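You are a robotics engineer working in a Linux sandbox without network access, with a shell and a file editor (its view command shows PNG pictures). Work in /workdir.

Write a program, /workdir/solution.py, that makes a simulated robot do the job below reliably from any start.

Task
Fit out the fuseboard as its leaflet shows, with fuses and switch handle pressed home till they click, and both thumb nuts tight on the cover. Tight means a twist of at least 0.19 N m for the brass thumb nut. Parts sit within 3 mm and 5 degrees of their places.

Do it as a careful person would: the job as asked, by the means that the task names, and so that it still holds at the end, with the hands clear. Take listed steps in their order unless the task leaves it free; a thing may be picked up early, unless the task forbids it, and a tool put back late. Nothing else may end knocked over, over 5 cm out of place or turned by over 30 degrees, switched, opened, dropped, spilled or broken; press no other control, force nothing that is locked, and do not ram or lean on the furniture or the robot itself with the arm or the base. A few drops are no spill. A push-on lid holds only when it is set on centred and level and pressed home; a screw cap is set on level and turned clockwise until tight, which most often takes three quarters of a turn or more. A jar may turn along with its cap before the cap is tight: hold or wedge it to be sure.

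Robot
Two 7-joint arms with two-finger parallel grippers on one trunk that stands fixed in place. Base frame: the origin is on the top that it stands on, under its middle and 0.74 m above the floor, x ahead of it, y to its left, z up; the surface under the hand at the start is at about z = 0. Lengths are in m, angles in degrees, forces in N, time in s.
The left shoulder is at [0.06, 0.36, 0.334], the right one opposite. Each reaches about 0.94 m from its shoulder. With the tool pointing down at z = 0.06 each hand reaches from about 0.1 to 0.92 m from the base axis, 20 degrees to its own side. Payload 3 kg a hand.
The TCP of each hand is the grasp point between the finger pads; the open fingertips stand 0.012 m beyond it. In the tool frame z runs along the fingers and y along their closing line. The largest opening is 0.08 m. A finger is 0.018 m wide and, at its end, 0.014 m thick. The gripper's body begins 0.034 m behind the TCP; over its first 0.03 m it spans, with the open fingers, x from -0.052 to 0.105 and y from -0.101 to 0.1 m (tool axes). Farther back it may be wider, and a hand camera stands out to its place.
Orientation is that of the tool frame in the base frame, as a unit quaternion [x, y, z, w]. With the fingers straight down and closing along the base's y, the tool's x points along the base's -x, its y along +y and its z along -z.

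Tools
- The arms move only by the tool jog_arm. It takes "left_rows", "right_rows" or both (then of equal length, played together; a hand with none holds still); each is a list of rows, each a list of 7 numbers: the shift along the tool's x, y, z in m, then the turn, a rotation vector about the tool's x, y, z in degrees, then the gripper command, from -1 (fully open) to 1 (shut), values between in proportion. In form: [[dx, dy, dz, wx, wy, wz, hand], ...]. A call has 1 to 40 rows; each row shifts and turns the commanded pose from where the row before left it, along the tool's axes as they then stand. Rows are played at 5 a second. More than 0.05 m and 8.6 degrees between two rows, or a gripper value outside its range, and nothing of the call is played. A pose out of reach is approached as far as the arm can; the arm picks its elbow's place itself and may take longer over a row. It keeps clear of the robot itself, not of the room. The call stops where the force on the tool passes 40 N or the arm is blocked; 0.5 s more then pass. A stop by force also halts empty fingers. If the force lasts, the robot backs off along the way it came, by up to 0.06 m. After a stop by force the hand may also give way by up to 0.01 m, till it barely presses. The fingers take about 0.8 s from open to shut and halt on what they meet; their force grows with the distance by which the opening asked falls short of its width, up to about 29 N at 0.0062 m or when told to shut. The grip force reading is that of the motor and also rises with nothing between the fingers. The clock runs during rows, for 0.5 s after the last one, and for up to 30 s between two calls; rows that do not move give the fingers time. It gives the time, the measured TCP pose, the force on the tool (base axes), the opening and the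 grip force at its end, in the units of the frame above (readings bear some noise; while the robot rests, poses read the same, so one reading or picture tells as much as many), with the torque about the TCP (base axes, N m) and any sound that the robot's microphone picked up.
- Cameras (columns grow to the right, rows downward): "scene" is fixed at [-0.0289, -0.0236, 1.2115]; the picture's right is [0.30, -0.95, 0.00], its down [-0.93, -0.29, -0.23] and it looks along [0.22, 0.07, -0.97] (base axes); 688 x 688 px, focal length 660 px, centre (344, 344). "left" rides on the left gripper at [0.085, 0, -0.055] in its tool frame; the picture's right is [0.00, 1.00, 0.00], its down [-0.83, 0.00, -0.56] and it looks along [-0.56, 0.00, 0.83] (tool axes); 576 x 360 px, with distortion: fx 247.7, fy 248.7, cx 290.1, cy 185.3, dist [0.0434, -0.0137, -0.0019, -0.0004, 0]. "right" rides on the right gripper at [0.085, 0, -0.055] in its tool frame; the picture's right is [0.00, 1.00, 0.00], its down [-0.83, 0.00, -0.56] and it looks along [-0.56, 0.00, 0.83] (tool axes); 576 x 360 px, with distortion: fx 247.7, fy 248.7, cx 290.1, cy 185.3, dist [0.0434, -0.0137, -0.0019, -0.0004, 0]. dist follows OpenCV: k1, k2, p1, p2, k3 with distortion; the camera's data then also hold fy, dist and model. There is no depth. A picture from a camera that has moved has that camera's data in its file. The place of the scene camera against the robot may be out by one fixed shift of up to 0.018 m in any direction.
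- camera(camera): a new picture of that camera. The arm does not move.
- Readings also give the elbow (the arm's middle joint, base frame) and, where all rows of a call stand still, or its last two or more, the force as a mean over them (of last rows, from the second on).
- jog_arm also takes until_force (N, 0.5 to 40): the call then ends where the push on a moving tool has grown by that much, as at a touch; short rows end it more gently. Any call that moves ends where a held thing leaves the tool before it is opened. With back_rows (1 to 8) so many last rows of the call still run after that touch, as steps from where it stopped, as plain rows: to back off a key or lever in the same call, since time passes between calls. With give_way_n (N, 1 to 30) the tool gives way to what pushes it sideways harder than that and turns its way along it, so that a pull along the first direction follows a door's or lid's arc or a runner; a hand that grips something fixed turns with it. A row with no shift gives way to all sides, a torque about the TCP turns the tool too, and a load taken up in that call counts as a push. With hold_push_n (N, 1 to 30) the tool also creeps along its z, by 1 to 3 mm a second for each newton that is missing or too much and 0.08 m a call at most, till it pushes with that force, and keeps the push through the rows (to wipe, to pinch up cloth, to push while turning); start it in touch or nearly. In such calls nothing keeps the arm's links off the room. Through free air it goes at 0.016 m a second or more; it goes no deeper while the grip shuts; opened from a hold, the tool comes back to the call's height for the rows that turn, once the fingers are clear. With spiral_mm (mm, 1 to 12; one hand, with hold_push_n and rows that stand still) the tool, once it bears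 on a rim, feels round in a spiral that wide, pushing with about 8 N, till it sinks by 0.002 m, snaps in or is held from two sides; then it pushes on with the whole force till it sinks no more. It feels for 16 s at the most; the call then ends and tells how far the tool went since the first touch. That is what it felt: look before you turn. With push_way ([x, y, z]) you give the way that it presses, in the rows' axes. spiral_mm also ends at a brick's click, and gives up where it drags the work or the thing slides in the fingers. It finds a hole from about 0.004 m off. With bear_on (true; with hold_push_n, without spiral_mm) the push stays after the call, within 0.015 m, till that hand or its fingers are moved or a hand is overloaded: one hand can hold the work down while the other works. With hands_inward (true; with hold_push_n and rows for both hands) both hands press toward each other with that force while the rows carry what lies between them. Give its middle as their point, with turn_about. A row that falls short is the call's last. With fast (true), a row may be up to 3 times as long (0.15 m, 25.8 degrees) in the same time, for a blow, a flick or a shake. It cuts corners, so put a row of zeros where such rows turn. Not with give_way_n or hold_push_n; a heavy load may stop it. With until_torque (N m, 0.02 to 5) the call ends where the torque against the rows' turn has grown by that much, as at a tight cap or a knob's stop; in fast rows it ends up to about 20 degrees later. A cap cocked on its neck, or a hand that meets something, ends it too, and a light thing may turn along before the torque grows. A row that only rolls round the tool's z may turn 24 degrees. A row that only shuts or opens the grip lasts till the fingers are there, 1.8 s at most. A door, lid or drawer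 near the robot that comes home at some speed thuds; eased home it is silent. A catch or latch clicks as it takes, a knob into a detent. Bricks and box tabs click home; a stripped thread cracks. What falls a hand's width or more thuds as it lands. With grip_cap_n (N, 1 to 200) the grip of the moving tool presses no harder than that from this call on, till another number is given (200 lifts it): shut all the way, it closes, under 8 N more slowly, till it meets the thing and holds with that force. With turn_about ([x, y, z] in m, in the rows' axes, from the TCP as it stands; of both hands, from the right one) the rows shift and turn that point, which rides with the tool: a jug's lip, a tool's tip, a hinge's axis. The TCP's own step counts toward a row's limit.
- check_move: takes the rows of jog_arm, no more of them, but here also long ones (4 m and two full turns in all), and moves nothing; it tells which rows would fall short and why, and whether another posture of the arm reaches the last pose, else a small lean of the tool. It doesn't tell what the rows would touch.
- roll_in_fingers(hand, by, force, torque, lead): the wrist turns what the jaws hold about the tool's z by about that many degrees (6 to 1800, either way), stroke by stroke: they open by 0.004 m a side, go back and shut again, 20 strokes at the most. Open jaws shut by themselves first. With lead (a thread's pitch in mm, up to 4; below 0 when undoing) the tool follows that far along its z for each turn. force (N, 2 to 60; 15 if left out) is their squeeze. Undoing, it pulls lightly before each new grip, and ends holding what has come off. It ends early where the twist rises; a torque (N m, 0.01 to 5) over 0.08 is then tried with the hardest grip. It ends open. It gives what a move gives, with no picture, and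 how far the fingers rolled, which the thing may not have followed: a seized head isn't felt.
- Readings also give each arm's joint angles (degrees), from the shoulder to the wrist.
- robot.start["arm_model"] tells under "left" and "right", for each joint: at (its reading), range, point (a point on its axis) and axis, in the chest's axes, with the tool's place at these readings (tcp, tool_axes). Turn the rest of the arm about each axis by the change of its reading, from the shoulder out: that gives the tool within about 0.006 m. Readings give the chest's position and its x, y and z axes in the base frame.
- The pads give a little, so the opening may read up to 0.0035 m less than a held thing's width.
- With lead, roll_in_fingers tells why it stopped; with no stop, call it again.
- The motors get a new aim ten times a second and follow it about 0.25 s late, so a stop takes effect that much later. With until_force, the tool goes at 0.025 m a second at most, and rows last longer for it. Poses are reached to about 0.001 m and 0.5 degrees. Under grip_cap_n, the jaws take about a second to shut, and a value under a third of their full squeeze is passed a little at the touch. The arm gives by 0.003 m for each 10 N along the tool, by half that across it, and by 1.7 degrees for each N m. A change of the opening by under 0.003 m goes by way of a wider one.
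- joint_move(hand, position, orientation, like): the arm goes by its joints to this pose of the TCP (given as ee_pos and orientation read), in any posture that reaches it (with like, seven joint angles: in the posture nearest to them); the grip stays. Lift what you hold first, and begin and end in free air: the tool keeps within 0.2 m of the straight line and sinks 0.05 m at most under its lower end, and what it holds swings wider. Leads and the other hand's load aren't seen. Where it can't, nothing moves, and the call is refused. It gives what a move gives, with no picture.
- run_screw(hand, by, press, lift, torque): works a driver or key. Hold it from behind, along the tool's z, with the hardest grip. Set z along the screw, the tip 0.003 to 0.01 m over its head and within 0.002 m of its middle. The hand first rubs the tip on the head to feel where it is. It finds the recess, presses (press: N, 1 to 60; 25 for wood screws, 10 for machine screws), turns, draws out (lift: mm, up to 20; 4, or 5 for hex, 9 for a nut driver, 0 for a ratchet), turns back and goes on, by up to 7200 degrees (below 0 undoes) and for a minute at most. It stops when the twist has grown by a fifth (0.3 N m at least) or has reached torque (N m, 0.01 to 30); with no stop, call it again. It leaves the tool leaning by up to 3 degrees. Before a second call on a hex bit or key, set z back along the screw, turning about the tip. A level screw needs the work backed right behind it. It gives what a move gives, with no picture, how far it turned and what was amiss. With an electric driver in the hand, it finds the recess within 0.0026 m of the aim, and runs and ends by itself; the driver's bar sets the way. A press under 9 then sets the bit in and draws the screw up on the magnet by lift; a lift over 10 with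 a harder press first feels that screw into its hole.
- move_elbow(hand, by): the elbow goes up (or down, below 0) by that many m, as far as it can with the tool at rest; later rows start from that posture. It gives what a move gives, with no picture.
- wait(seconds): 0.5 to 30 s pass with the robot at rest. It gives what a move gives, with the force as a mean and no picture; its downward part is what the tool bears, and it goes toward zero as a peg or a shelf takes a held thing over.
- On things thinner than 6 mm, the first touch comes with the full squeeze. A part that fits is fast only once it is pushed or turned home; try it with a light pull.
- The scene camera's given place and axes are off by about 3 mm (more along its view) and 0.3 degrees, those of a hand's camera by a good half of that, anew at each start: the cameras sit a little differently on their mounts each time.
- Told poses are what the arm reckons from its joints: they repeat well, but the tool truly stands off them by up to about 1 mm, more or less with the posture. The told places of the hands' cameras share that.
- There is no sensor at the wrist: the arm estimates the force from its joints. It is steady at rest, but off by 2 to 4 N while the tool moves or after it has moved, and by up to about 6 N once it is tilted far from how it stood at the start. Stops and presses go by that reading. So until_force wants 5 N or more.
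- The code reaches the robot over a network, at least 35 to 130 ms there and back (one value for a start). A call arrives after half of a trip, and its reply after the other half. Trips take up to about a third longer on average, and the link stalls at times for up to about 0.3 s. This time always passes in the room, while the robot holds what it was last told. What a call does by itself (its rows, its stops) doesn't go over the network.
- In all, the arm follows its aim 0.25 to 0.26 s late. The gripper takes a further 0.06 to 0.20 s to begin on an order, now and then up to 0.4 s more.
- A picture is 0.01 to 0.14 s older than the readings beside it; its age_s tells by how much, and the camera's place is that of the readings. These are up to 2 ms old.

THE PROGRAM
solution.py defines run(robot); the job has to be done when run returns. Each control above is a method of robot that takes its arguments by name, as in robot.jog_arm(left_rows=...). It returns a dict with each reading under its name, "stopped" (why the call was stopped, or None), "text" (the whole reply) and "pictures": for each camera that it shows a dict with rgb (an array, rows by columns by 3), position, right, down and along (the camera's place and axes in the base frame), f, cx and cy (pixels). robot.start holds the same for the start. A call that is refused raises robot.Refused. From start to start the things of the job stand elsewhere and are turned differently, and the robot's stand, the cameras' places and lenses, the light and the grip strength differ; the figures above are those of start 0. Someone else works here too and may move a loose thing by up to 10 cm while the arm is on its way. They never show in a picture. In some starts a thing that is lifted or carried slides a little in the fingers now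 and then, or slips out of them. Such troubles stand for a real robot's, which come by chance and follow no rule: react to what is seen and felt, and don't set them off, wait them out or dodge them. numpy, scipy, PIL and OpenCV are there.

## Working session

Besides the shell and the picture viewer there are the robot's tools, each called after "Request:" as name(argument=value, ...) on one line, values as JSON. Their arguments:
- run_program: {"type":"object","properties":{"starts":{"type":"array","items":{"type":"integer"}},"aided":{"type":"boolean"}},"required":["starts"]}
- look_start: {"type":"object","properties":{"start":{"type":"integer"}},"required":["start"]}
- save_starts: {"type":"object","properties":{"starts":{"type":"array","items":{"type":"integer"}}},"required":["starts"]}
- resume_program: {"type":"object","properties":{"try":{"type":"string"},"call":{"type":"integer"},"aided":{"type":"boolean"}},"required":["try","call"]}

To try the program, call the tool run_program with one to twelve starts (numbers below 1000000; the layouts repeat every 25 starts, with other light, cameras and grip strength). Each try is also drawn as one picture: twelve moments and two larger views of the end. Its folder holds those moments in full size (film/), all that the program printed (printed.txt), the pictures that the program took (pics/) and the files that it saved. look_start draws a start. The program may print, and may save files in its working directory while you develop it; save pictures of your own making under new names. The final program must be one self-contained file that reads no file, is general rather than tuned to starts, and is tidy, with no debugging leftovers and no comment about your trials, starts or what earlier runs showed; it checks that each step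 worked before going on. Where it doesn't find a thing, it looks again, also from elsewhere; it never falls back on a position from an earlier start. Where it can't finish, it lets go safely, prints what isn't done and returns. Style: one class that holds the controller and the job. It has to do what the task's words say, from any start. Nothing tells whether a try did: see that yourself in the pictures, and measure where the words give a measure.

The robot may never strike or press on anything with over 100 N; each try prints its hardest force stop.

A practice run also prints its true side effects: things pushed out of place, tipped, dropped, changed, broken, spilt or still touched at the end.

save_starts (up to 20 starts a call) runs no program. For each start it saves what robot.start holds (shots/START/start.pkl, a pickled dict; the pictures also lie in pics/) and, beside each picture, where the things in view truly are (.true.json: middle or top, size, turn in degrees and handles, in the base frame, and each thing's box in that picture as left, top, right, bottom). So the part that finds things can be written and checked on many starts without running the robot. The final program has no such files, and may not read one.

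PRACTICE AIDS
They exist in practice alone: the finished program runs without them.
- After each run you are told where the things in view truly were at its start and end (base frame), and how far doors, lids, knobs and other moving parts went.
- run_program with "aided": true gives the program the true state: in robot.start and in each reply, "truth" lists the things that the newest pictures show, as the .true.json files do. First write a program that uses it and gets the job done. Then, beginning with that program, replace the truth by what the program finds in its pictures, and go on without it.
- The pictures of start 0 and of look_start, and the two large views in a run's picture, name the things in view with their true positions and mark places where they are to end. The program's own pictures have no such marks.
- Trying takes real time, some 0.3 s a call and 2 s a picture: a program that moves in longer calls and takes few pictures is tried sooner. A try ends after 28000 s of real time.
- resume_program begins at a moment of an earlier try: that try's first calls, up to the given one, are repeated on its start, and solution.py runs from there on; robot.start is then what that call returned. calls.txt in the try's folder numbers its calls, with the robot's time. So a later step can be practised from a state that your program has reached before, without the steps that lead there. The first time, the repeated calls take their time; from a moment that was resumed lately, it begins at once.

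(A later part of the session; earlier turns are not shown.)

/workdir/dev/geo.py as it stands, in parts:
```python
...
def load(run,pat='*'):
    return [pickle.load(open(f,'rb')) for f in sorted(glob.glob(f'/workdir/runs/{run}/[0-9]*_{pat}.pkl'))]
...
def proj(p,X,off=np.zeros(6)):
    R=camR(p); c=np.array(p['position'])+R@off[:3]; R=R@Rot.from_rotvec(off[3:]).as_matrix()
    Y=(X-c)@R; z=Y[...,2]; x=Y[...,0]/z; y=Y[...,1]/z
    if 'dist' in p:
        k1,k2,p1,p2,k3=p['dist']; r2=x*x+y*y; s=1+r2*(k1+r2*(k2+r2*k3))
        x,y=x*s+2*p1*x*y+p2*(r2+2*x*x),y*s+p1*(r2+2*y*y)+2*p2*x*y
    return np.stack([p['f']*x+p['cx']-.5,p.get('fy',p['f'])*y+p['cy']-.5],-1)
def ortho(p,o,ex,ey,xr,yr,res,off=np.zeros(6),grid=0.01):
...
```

View /workdir/tmp/a.png

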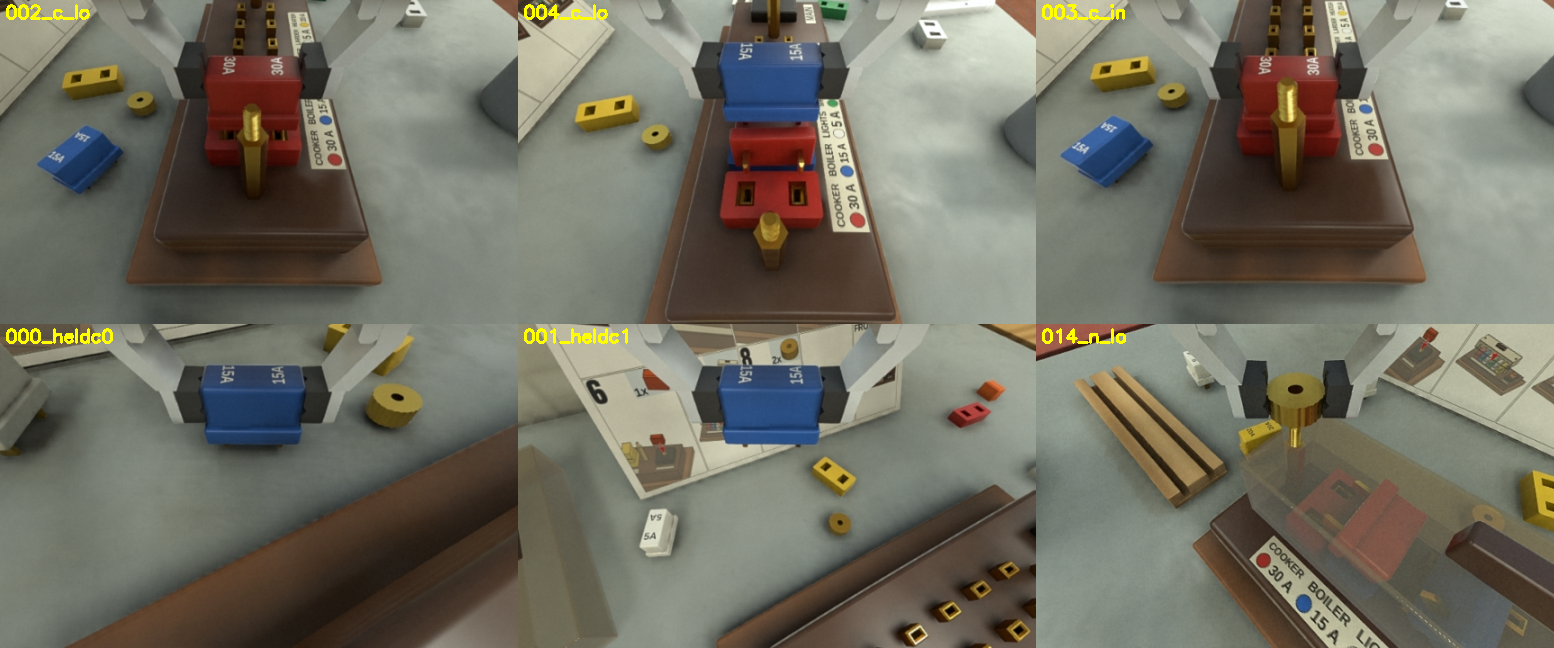

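```bash
cd /workdir; python3 - <<'EOF'
import pickle,numpy as np
np.set_printoptions(precision=4,suppress=True,linewidth=160)
s=pickle.load(open('shots/0/start.pkl','rb'))
for h in('left','right'):
    m=s['arm_model'][h]
    for k,v in m.items(): print(h,k,np.array(v).tolist())
for i in range(0,30):
    s=pickle.load(open(f'shots/{i}/start.pkl','rb')); p=s['pictures']['scene']
    print(i,s['chest position'],np.round(p['position'],2),np.round(p['along'],2),p['f'],np.round(s['left_ee_pos'],2),np.round(s['right_ee_pos'],2),np.array(s['arm_model']['left']['point'][0]))
EOF
```

```text
left at [-0.23, -14.41, 4.27, 134.3, 1.25, 60.07, 3.27]
left range [[-164.0, 164.0], [-99.0, 99.0], [-164.0, 164.0], [6.0, 174.0], [-164.0, 164.0], [-33.0, 179.0], [-209.0, 119.0]]
left point [[0.06, 0.36, 0.0], [0.06, 0.36, 0.0], [-0.0186, 0.3597, 0.3061], [0.0611, 0.3539, 0.3266], [0.4343, 0.3306, 0.2065], [0.4343, 0.3306, 0.2065], [0.5222, 0.3256, 0.0995]]
left axis [[0.0, 0.0, -1.0], [-0.004, 1.0, 0.0], [0.2488, 0.001, -0.9686], [0.0681, 0.9975, 0.0185], [-0.8652, 0.0498, 0.4989], [0.0572, 0.9984, -0.0004], [0.0, 0.0004, 1.0]]
left slides [False, False, False, False, False, False, False]
left tcp [0.5222, 0.3255, -0.0005]
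left tool_axes [[-1.0, 0.0002, 0.0], [0.0002, 1.0, -0.0004], [0.0, -0.0004, -1.0]]
right at [25.85, -0.42, 4.69, 119.77, 0.05, 60.67, 30.56]
right range [[-164.0, 164.0], [-99.0, 99.0], [-164.0, 164.0], [6.0, 174.0], [-164.0, 164.0], [-33.0, 179.0], [-209.0, 119.0]]
right point [[0.06, -0.36, 0.0], [0.06, -0.36, 0.0], [0.0579, -0.361, 0.316], [0.129, -0.3191, 0.3166], [0.4521, -0.1285, 0.2004], [0.4521, -0.1285, 0.2004], [0.5279, -0.0838, 0.0933]]
right axis [[0.0, 0.0, 1.0], [-0.436, 0.9, 0.0], [-0.0066, -0.0032, 1.0], [-0.5082, 0.8613, -0.0006], [0.7509, 0.4427, -0.4901], [-0.5078, 0.8615, 0.0001], [-0.0003, 0.0, -1.0]]
right slides [False, False, False, False, False, False, False]
right tcp [0.5279, -0.0838, -0.0067]
right tool_axes [[-1.0, 0.0007, 0.0003], [0.0007, 1.0, 0.0], [-0.0003, 0.0, -1.0]]
0 [-0.0, -0.0, 0.334] [-0.03 -0.02  1.21] [ 0.22  0.07 -0.97] 659.9 [0.52 0.33 0.33] [ 0.53 -0.08  0.33] [0.06 0.36 0.  ]
1 [0.0, -0.0, 0.3339] [ 0.01 -0.87  0.35] [ 0.49  0.83 -0.27] 877.0 [0.48 0.19 0.31] [ 0.46 -0.28  0.31] [0.06 0.36 0.  ]
2 [0.0, 0.0, 0.3339] [-0.03 -1.06  0.51] [ 0.35  0.82 -0.45] 622.1 [ 0.54 -0.02  0.36] [ 0.34 -0.44  0.33] [0.06 0.36 0.  ]
3 [0.0003, -0.0002, 0.334] [0.07 0.99 0.53] [ 0.2  -0.87 -0.45] 700.1 [0.6  0.13 0.33] [ 0.49 -0.35  0.31] [0.06 0.36 0.  ]
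4 [-0.0001, 0.0001, 0.3341] [-0.04  0.09  1.14] [ 0.34 -0.07 -0.94] 779.3 [0.56 0.16 0.31] [ 0.5  -0.31  0.37] [0.06 0.36 0.  ]
5 [-0.0, 0.0001, 0.334] [-0.63  1.27  1.24] [ 0.5  -0.59 -0.64] 945.1 [0.41 0.44 0.37] [0.56 0.05 0.3 ] [0.06 0.36 0.  ]
6 [0.0, 0.0, 0.334] [0.05 1.12 0.44] [ 0.35 -0.84 -0.4 ] 770.0 [0.42 0.42 0.26] [ 0.59 -0.01  0.28] [0.06 0.36 0.  ]
7 [0.0, -0.0001, 0.334] [ 0.08 -0.89  0.44] [ 0.35  0.87 -0.34] 939.8 [0.56 0.07 0.36] [ 0.45 -0.35  0.3 ] [0.06 0.36 0.  ]
8 [-0.0, -0.0001, 0.3341] [0.07 1.04 0.47] [ 0.32 -0.85 -0.43] 751.1 [0.53 0.35 0.27] [ 0.51 -0.09  0.37] [0.06 0.36 0.  ]
9 [0.0, -0.0, 0.3341] [-0.36  1.33  0.64] [ 0.51 -0.75 -0.42] 945.1 [0.48 0.47 0.36] [0.48 0.01 0.36] [0.06 0.36 0.  ]
10 [-0.0001, -0.0, 0.334] [ 0.03 -0.17  1.16] [ 0.23  0.24 -0.94] 662.4 [0.55 0.19 0.32] [ 0.61 -0.24  0.37] [0.06 0.36 0.  ]
11 [0.0, 0.0001, 0.3341] [-0.1   0.17  1.16] [ 0.27 -0.19 -0.94] 715.3 [0.57 0.06 0.37] [ 0.48 -0.37  0.28] [0.06 0.36 0.  ]
12 [-0.0001, 0.0, 0.3341] [-0.05 -0.09  1.19] [ 0.26  0.06 -0.96] 683.9 [0.61 0.18 0.32] [ 0.59 -0.3   0.3 ] [0.06 0.36 0.  ]
13 [0.0, -0.0, 0.334] [-0.35 -1.69  0.59] [ 0.33  0.91 -0.26] 945.1 [ 0.48 -0.02  0.34] [ 0.4  -0.57  0.37] [0.06 0.36 0.  ]
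14 [0.0002, -0.0, 0.3339] [ 0.01 -0.9   0.44] [ 0.48  0.79 -0.38] 832.9 [ 0.58 -0.02  0.33] [ 0.48 -0.5   0.37] [0.06 0.36 0.  ]
15 [-0.0001, -0.0, 0.3339] [0.07 0.77 0.55] [ 0.37 -0.79 -0.5 ] 807.1 [0.56 0.1  0.35] [ 0.49 -0.46  0.29] [0.06 0.36 0.  ]
16 [0.0003, -0.0001, 0.3341] [-0.42 -1.58  0.53] [ 0.43  0.87 -0.25] 945.1 [ 0.55 -0.09  0.28] [ 0.33 -0.45  0.29] [0.06 0.36 0.  ]
17 [-0.0001, 0.0, 0.3341] [ 0.08 -0.73  0.54] [ 0.27  0.83 -0.48] 543.6 [0.48 0.3  0.33] [ 0.68 -0.15  0.33] [0.06 0.36 0.  ]
18 [-0.0001, 0.0, 0.3341] [ 0.04 -0.01  1.14] [ 0.25  0.12 -0.96] 804.3 [0.6  0.28 0.35] [ 0.58 -0.12  0.33] [0.06 0.36 0.  ]
19 [-0.0, -0.0001, 0.334] [0.09 0.96 0.37] [ 0.34 -0.91 -0.25] 945.1 [ 0.48 -0.03  0.27] [ 0.53 -0.44  0.28] [0.06 0.36 0.  ]
20 [-0.0001, 0.0001, 0.3341] [-0.04 -0.01  1.11] [ 0.29 -0.01 -0.96] 685.8 [0.58 0.03 0.36] [ 0.45 -0.33  0.33] [0.06 0.36 0.  ]
21 [-0.0002, -0.0, 0.3339] [-0.16  0.03  1.38] [ 0.36  0.   -0.93] 945.1 [0.58 0.29 0.32] [ 0.55 -0.22  0.34] [0.06 0.36 0.  ]
22 [0.0, -0.0, 0.334] [-0.24 -1.27  0.7 ] [ 0.43  0.78 -0.45] 945.1 [ 0.48 -0.03  0.37] [ 0.34 -0.44  0.37] [0.06 0.36 0.  ]
23 [-0.0001, 0.0, 0.3342] [ 0.18 -1.14  0.43] [ 0.26  0.9  -0.35] 799.4 [ 0.61 -0.02  0.36] [ 0.37 -0.44  0.36] [0.06 0.36 0.  ]
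24 [0.0, 0.0, 0.3339] [-0.39 -1.66  0.66] [ 0.4   0.86 -0.32] 945.1 [ 0.49 -0.    0.29] [ 0.4  -0.47  0.36] [0.06 0.36 0.  ]
25 [-0.0002, 0.0003, 0.3343] [-0.08  1.08  0.48] [ 0.29 -0.87 -0.39] 782.2 [0.49 0.34 0.34] [ 0.57 -0.06  0.28] [0.06 0.36 0.  ]
26 [0.0001, 0.0002, 0.334] [0.09 0.89 0.42] [ 0.36 -0.86 -0.35] 866.7 [0.67 0.18 0.29] [ 0.53 -0.29  0.3 ] [0.06 0.36 0.  ]
27 [-0.0001, -0.0003, 0.3339] [-0.56 -1.61  0.72] [ 0.5   0.8  -0.35] 945.1 [ 0.55 -0.11  0.32] [ 0.34 -0.44  0.34] [0.06 0.36 0.  ]
28 [-0.0001, -0.0001, 0.334] [-0.29 -1.55  0.72] [ 0.34  0.87 -0.36] 945.1 [0.57 0.13 0.28] [ 0.61 -0.32  0.35] [0.06 0.36 0.  ]
29 [0.0, -0.0001, 0.3342] [ 0.07 -0.15  1.14] [ 0.14  0.06 -0.99] 604.4 [0.62 0.11 0.27] [ 0.54 -0.32  0.33] [0.06 0.36 0.  ]
```

```bash
cd /workdir; cat > tmp/pole.py <<'EOF'
import sys; sys.path.insert(0,'dev')
from geo import *
ims=[]
for i in(5,9,27):
    p=pickle.load(open(f'shots/{i}/start.pkl','rb'))['pictures']['scene']
    ims.append(ortho(p,[0,0,0],[1,0,0],[0,0,1],(-.35,.25),(-.05,.75),.0013,grid=.1))
p=pickle.load(open(f'shots/0/start.pkl','rb'))['pictures']['scene']
a=ortho(p,[0,0,0],[1,0,0],[0,1,0],(-.25,.25),(-.55,.25),.0013,grid=.1); ims.append(a[:ims[0].shape[0]])
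cv2.imwrite('tmp/a.png',np.hstack([i[:615] for i in ims]))
EOF
python3 tmp/pole.py
```

```text
(no output)
```

View /workdir/tmp/a.png

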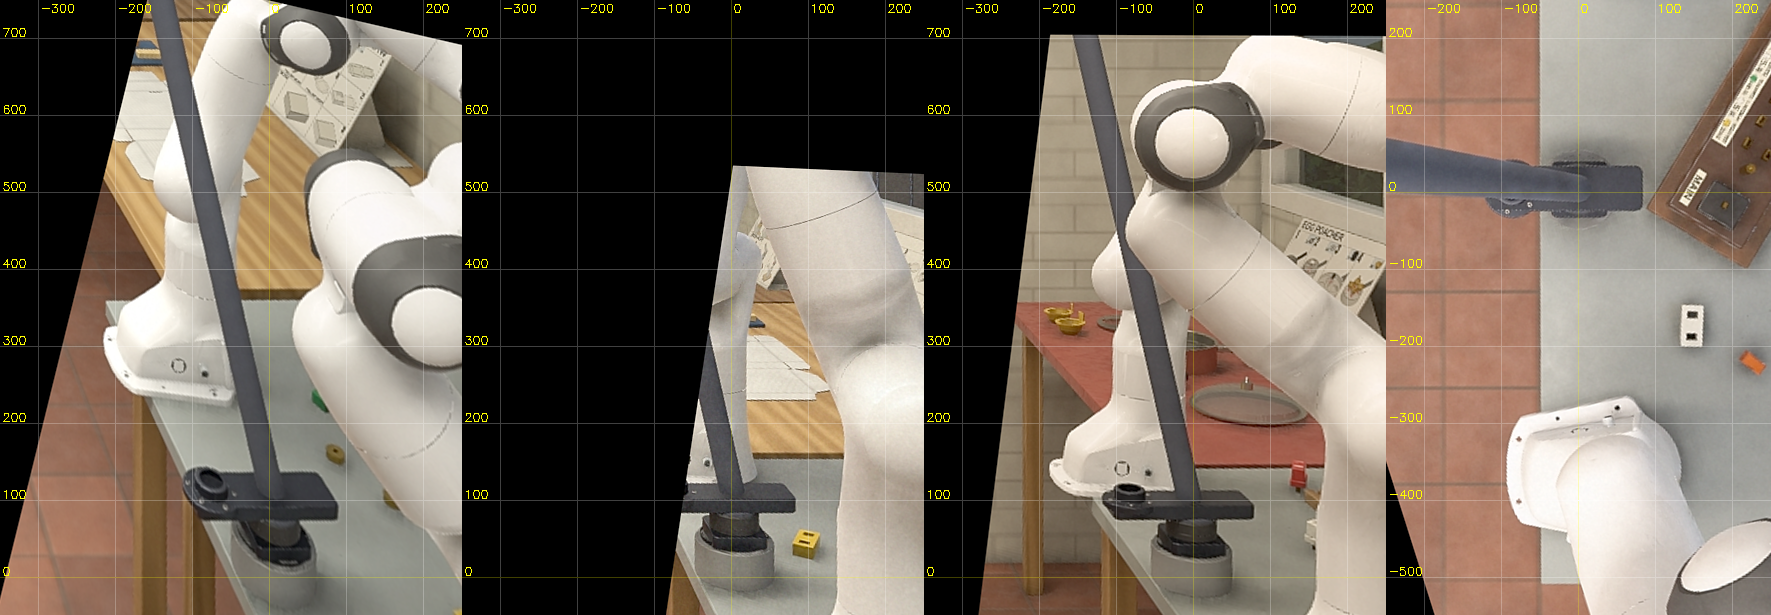

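```bash
cd /workdir; mkdir -p src; cat > src/a_head.py <<'EOF'
"""Fits out the fuseboard: shields, fuse carriers, switch handle, cover and thumb nuts.

The hand cameras find every thing by fitting its known shape to the edges in their pictures. Grasps and
paths are planned against boxes that stand for the things and the robot. Each part is measured in the
fingers, against the board in the same picture, just before it is seated.
Lengths are in metres, except in the tables of shapes, which are in millimetres.
"""
from itertools import product
from types import SimpleNamespace

import cv2
import numpy as np
from scipy.spatial import ConvexHull
from scipy.spatial.transform import Rotation

MM = 0.001
HANDS = ("left", "right")


# ---------------------------------------------------------------- frames

def frame(rotation=np.eye(3), position=(0, 0, 0)):
    """A 4 x 4 pose, or a stack of them."""
    shape = np.broadcast_shapes(np.shape(rotation)[:-2], np.shape(position)[:-1])
    pose = np.zeros(shape + (4, 4))
    pose[..., :3, :3], pose[..., :3, 3], pose[..., 3, 3] = rotation, position, 1
    return pose


def shift(x=0.0, y=0.0, z=0.0):
    return frame(position=np.stack(np.broadcast_arrays(x, y, z), -1))


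def turn(axis, degrees):
    vector = np.radians(degrees)[..., None] * np.eye(3)["xyz".index(axis)]
    return frame(Rotation.from_rotvec(vector).as_matrix())


def twist(six):
    """The pose for a shift and a rotation vector."""
    return frame(Rotation.from_rotvec(six[3:]).as_matrix(), six[:3])


def inverse(pose):
    back = np.swapaxes(pose[..., :3, :3], -1, -2)
    return frame(back, -(back @ pose[..., :3, 3:])[..., 0])


def apply(pose, points):
    return points @ np.swapaxes(pose[..., :3, :3], -1, -2) + pose[..., None, :3, 3]


def unit(vectors):
    return vectors / np.maximum(np.linalg.norm(vectors, axis=-1, keepdims=True), 1e-12)


def apart(a, b):
    return np.linalg.norm(a[..., :3, 3] - b[..., :3, 3], axis=-1)


def angle(a, b):
    trace = (a[..., :3, :3] * b[..., :3, :3]).sum((-1, -2))
    return np.degrees(np.arccos(np.clip((trace - 1) / 2, -1, 1)))


def lean(pose):
    """How far the pose's z axis is from upright, in degrees."""
    return np.degrees(np.arccos(np.clip(pose[..., 2, 2], -1, 1)))


def heading(pose):
    return np.degrees(np.arctan2(pose[..., 1, 0], pose[..., 0, 0]))


def pointing_down(position, yaw, pitch=0.0):
    """A tool pose; a positive pitch raises the camera's side of the hand."""
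    return frame(position=position) @ turn("z", yaw) @ turn("y", 180.0 + np.asarray(pitch))


# ---------------------------------------------------------------- collision boxes

def box(x, y, z, radius=0.0, pose=np.eye(4)):
    """A box over three ranges in mm, grown by a radius: its pose (4 rows) and its sizes (last row)."""
    ranges = np.array([x, y, z], float) * MM
    sizes = np.append(abs(ranges[:, 1] - ranges[:, 0]) / 2, radius * MM)
    return np.vstack([pose @ shift(*ranges.mean(1)), sizes])


def capsule(start, end, radius):
    along = unit(end - start)
    across = unit(np.cross(along, [0.31, 0.59, 0.17]))
    pose = frame(np.column_stack([across, np.cross(along, across), along]), start)
    return box((0, 0), (0, 0), (0, np.linalg.norm(end - start) / MM), radius, pose)


def moved(pose, boxes):
    """The boxes carried by a pose, or by each of a stack of poses."""
    poses = pose[..., None, :, :] @ boxes[..., :4, :]
    return np.concatenate([poses, np.broadcast_to(boxes[..., 4:, :], poses.shape[:-2] + (1, 4))], -2)


def box_gaps(a, b):
    """A tight lower bound on the distance within each pair of boxes, from their separating axes."""
    between = inverse(a[:, :4]) @ b[:, :4]
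    axes, offset, size_a, size_b = between[:, :3, :3], between[:, :3, 3], a[:, 4, :3], b[:, 4, :3]
    span = abs(axes)
    faces_a = abs(offset) - size_a - np.einsum("nij,nj->ni", span, size_b)
    faces_b = abs(np.einsum("nij,ni->nj", axes, offset)) - size_b - np.einsum("nij,ni->nj", span, size_a)
    one, two = [1, 2, 0], [2, 0, 1]
    edges = (abs(offset[:, two, None] * axes[:, one] - offset[:, one, None] * axes[:, two])
             - size_a[:, one, None] * span[:, two] - size_a[:, two, None] * span[:, one]
             - size_b[:, None, one] * span[:, :, two] - size_b[:, None, two] * span[:, :, one])
    sine = np.sqrt(np.maximum(1 - axes ** 2, 1e-9))
    gaps = np.where(sine > 0.05, edges / sine, -1).max((1, 2))
    for faces in (faces_a, faces_b):
        gaps = np.maximum(gaps, np.linalg.norm(np.maximum(faces, 0), axis=1) + np.minimum(faces.max(1), 0))
    return gaps - a[:, 4, 3] - b[:, 4, 3]


def clearance(movers, obstacles, enough=0.03):
    """For each set of boxes in a stack, its least distance from the obstacles, capped at enough."""
    flat = movers.reshape(-1, 5, 4)
    outside = abs(apply(inverse(obstacles[:, :4]), flat[:, :3, 3])) - obstacles[:, None, 4, :3]
    rough = np.linalg.norm(np.maximum(outside, 0), axis=2) - obstacles[:, 4, 3:]
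    fixed, moving = np.nonzero(rough < np.linalg.norm(flat[:, 4, :3], axis=1) + flat[:, 4, 3] + enough)
    least = np.full(len(flat), float(enough))
    np.minimum.at(least, moving, box_gaps(flat[moving], obstacles[fixed]))
    return least.reshape(movers.shape[:-2]).min(-1)


CAMERA_MOUNT = shift(0.085, 0, -0.055) @ turn("y", -34.17) @ turn("z", 90.0)
TABLE = np.array([box((-2000, 2000), (-2000, 2000), (-500, 0))])
MAST = np.array([box((0, 0), (0, 0), (-50, 40), 53), box((-120, 78), (-29, 29), (84, 108)),
                 capsule(np.array([0, 0, 0.1]), np.array([-0.21, 0, 1.0]), 20)])


def hand_boxes(opening):
    """The hand in the tool frame; the first two boxes are the fingertips."""
    inner = opening / MM / 2
    tips = [box((-9, 9), (side * inner, side * (inner + 14)), (-6, 12)) for side in (1, -1)]
    fingers = [box((-10.5, 10.5), (side * inner, side * (inner + 27)), (-34, -6)) for side in (1, -1)]
    return np.array(tips + fingers + [
        box((-17, 17), (-96, 96), (-60, -39), 5), box((-22, 22), (-93, 93), (-100, -55), 9),
        box((-52, -27), (-16, 16), (-90, -44)), box((20, 90), (-8, 8), (-82, -62)),
        box((-14, 14), (-13, 13), (-26, 0), pose=CAMERA_MOUNT),
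        box((0, 0), (0, 0), (-250, -140), 48), box((0, 66), (-8, 8), (-132, -128), 24)])


# ---------------------------------------------------------------- arm kinematics

REST_POSTURE = np.radians([0, -25, 0, 140, 0, 65, -45])


def arm_chain(model, chest):
    """The joints of an arm, and capsules for its links with the joint that carries each."""
    point, axis = np.array(model["point"]) + chest, unit(np.array(model["axis"]))
    skew = np.cross(np.eye(3), axis[:, None])
    forearm = axis[4] * np.sign(axis[4] @ (point[4] - point[3]))
    foot = point[0] * [1, 1, 0]
    links = [(0, capsule(point[1] - 0.07 * axis[1], point[1] + 0.07 * axis[1], 62)),
             (1, capsule(point[1], point[2], 62)),
             (2, capsule(point[3] - 0.06 * axis[3], point[3] + 0.06 * axis[3], 62)),
             (4, capsule(point[4] - 0.36 * forearm, point[4] - 0.2 * forearm, 60)),
             (4, capsule(point[4] - 0.2 * forearm + 0.04 * axis[5], point[4] + 0.075 * axis[5], 48)),
             (4, capsule(point[4] - 0.005 * axis[5], point[4] + 0.075 * axis[5], 52))]
    base = [box((0, 0), (0, 0), (-50, 60), 72, shift(*foot)), capsule(foot, point[0], 60),
            box((-140, -30), (-80, 80), (0, 35), 14, shift(*foot))]
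    return SimpleNamespace(
        point=point, axis=axis, skew=skew, at=np.radians(model["at"]), limits=np.radians(model["range"]),
        tool=frame(Rotation.from_matrix(np.transpose(model["tool_axes"])).as_matrix(), model["tcp"] + chest),
        carriers=[joint for joint, _ in links], links=np.array([link for _, link in links]), base=np.array(base))


def joint_motions(arm, postures):
    """How each link has moved from where the arm's model has it."""
    change = (postures - arm.at)[..., None, None]
    rotation = np.eye(3) + np.sin(change) * arm.skew + (1 - np.cos(change)) * (arm.skew @ arm.skew)
    motions = frame(rotation, arm.point - (rotation @ arm.point[..., None])[..., 0])
    for joint in range(1, 7):
        motions[:, joint] = motions[:, joint - 1] @ motions[:, joint]
    return motions


def tool_poses(arm, postures):
    return joint_motions(arm, postures)[:, 6] @ arm.tool


def link_boxes(arm, postures):
    return moved(joint_motions(arm, postures)[:, arm.carriers], arm.links[:, None])[:, :, 0]


def solve_postures(arm, targets, seeds, rounds=30):
    """Damped least squares from each seed to its target; gives the postures and which of them got there."""
    postures = seeds.copy()
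    for _ in range(rounds):
        motions = joint_motions(arm, postures)
        tools = motions[:, 6] @ arm.tool
        points = apply(motions, arm.point[:, None])[:, :, 0]
        axes = (motions[..., :3, :3] @ arm.axis[..., None])[..., 0]
        swing = targets[..., :3, :3] @ tools[:, :3, :3].transpose(0, 2, 1)
        sine = (swing - swing.transpose(0, 2, 1))[:, [2, 0, 1], [1, 2, 0]]
        error = np.hstack([targets[..., :3, 3] - tools[:, :3, 3],
                           0.3 * unit(sine) * np.radians(angle(targets, tools))[:, None]])
        size = np.linalg.norm(error, axis=1)
        rates = np.concatenate([np.cross(axes, tools[:, None, :3, 3] - points), 0.3 * axes], 2)
        room = np.minimum(postures - arm.limits[:, 0], arm.limits[:, 1] - postures)
        weighted = rates * np.clip(room / 0.3, 0.02, 1)[..., None]
        damping = (2e-6 + 0.05 * size ** 2)[:, None, None] * np.eye(6)
        step = (weighted @ np.linalg.solve(rates.transpose(0, 2, 1) @ weighted + damping, error[..., None]))[..., 0]
        step /= np.maximum(1, abs(step).max(1, keepdims=True) / 0.5)
        postures = np.clip(postures + step, arm.limits[:, 0] + 0.035, arm.limits[:, 1] - 0.035)
    return postures, size < 0.0005


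def seed_postures(arm, target):
    """Postures that face the target, with the elbow and the wrist swung various ways."""
    offset = target[:3, 3] - arm.point[0]
    facing = np.arctan2(offset[1], offset[0]) * arm.axis[0, 2]
    seeds = np.radians([[-swing, 5, swing, 150, roll, 30, -45] for swing in (0, -40, 40, -80, 80)
                        for roll in ((0, -130, 130) if abs(swing) < 50 else (0,))])
    seeds[:, 0] += facing
    spins = np.radians(np.arange(-195, 110, 30))
    spun = np.repeat(seeds[:, None], len(spins), 1)
    spun[..., 6] = spins
    misfit = angle(tool_poses(arm, spun.reshape(-1, 7)), target).reshape(len(seeds), -1)
    return spun[np.arange(len(seeds)), misfit.argmin(1)]


def awkwardness(arm, postures):
    """Grows away from the rest posture, near a joint's end and near a straight wrist."""
    room = np.minimum(postures - arm.limits[:, 0], arm.limits[:, 1] - postures)
    return ((postures - REST_POSTURE) ** 2 @ [0.02, 0.1, 0.3, 0.02, 0.25, 0.05, 0.05]
            + (np.maximum(1 - room / 0.2, 0) ** 2).sum(-1) * 2 + 3 * np.exp(-(postures[..., 5] / 0.25) ** 2))
EOF
cat > tmp/ov.py <<'EOF'
import sys; sys.path.insert(0,'dev')
from geo import *
exec(open('src/a_head.py').read())
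def drawbox(im,p,b,col,sc):
    pts=np.array(list(product((-1,1),repeat=3)))*b[4,:3]
    r=b[4,3]
    if r>0:
        u=unit(np.random.default_rng(0).normal(size=(300,3)))*r; pts=(pts[:,None]+u).reshape(-1,3)
    W=apply(b[:4],pts)
    if ((W-p['position'])@np.array(p['along'])).min()<.03: return
    uv=(proj(p,W)+.5)*sc
    cv2.polylines(im,[cv2.convexHull(uv.astype(np.int32))],True,col,1)
ims=[]
for run,st,pats in(('007_start13',13,['001_arms','002_arms']),('006_start4',4,['003_hand','004_hand','007_hand'])):
  s=pickle.load(open(f'shots/{st}/start.pkl','rb'))
  arms={h:arm_chain(s['arm_model'][h],np.array(s['chest position'])) for h in HANDS}
  for f in pats:
    p=pickle.load(open(f'runs/{run}/{f}.pkl','rb')); sc=1.1
    im=cv2.resize(p['rgb'][:,:,::-1].copy(),None,fx=sc,fy=sc)
    for h in HANDS:
        q=np.radians([p['read'][h+'_joint angles']])
        if p['cam']==h: continue
        for b in link_boxes(arms[h],q)[0]: drawbox(im,p,b,(0,0,255),sc)
        for b in arms[h].base: drawbox(im,p,b,(255,0,0),sc)
        for b in moved(tool_poses(arms[h],q)[0],hand_boxes(p['read'][h+'_width'])): drawbox(im,p,b,(0,200,0),sc)
    for b in MAST: drawbox(im,p,b,(255,0,0),sc)
    ims.append(im if p['cam']=='scene' else im[::-1,::-1])
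top=np.hstack(ims[:2]); bot=np.hstack(ims[2:]); w=max(top.shape[1],bot.shape[1])
cv2.imwrite('tmp/a.png',np.vstack([np.pad(a,((0,0),(0,w-a.shape[1]),(0,0))) for a in(top,bot)]))
print(CAMERA_MOUNT.round(4)); print({k:v for k,v in p.items() if k not in('rgb','read','truth')})
EOF
python3 tmp/ov.py
```

```text
[[ 0.     -0.8274 -0.5617  0.085 ]
 [ 1.      0.      0.      0.    ]
 [ 0.     -0.5617  0.8274 -0.055 ]
 [ 0.      0.      0.      1.    ]]
{'position': array([ 0.4204, -0.3007,  0.3583]), 'right': array([-1.    , -0.0002,  0.0033]), 'down': array([ 0.0033, -0.0043,  1.    ]), 'along': array([-0.0001,  1.    ,  0.0043]), 'f': 247.7, 'cx': 290.1, 'cy': 185.3, 'fy': 248.7, 'dist': array([ 0.0434, -0.0137, -0.0019, -0.0004,  0.    ]), 'model': 'radial', 'age_s': 0.028, 'cam': 'right'}
```

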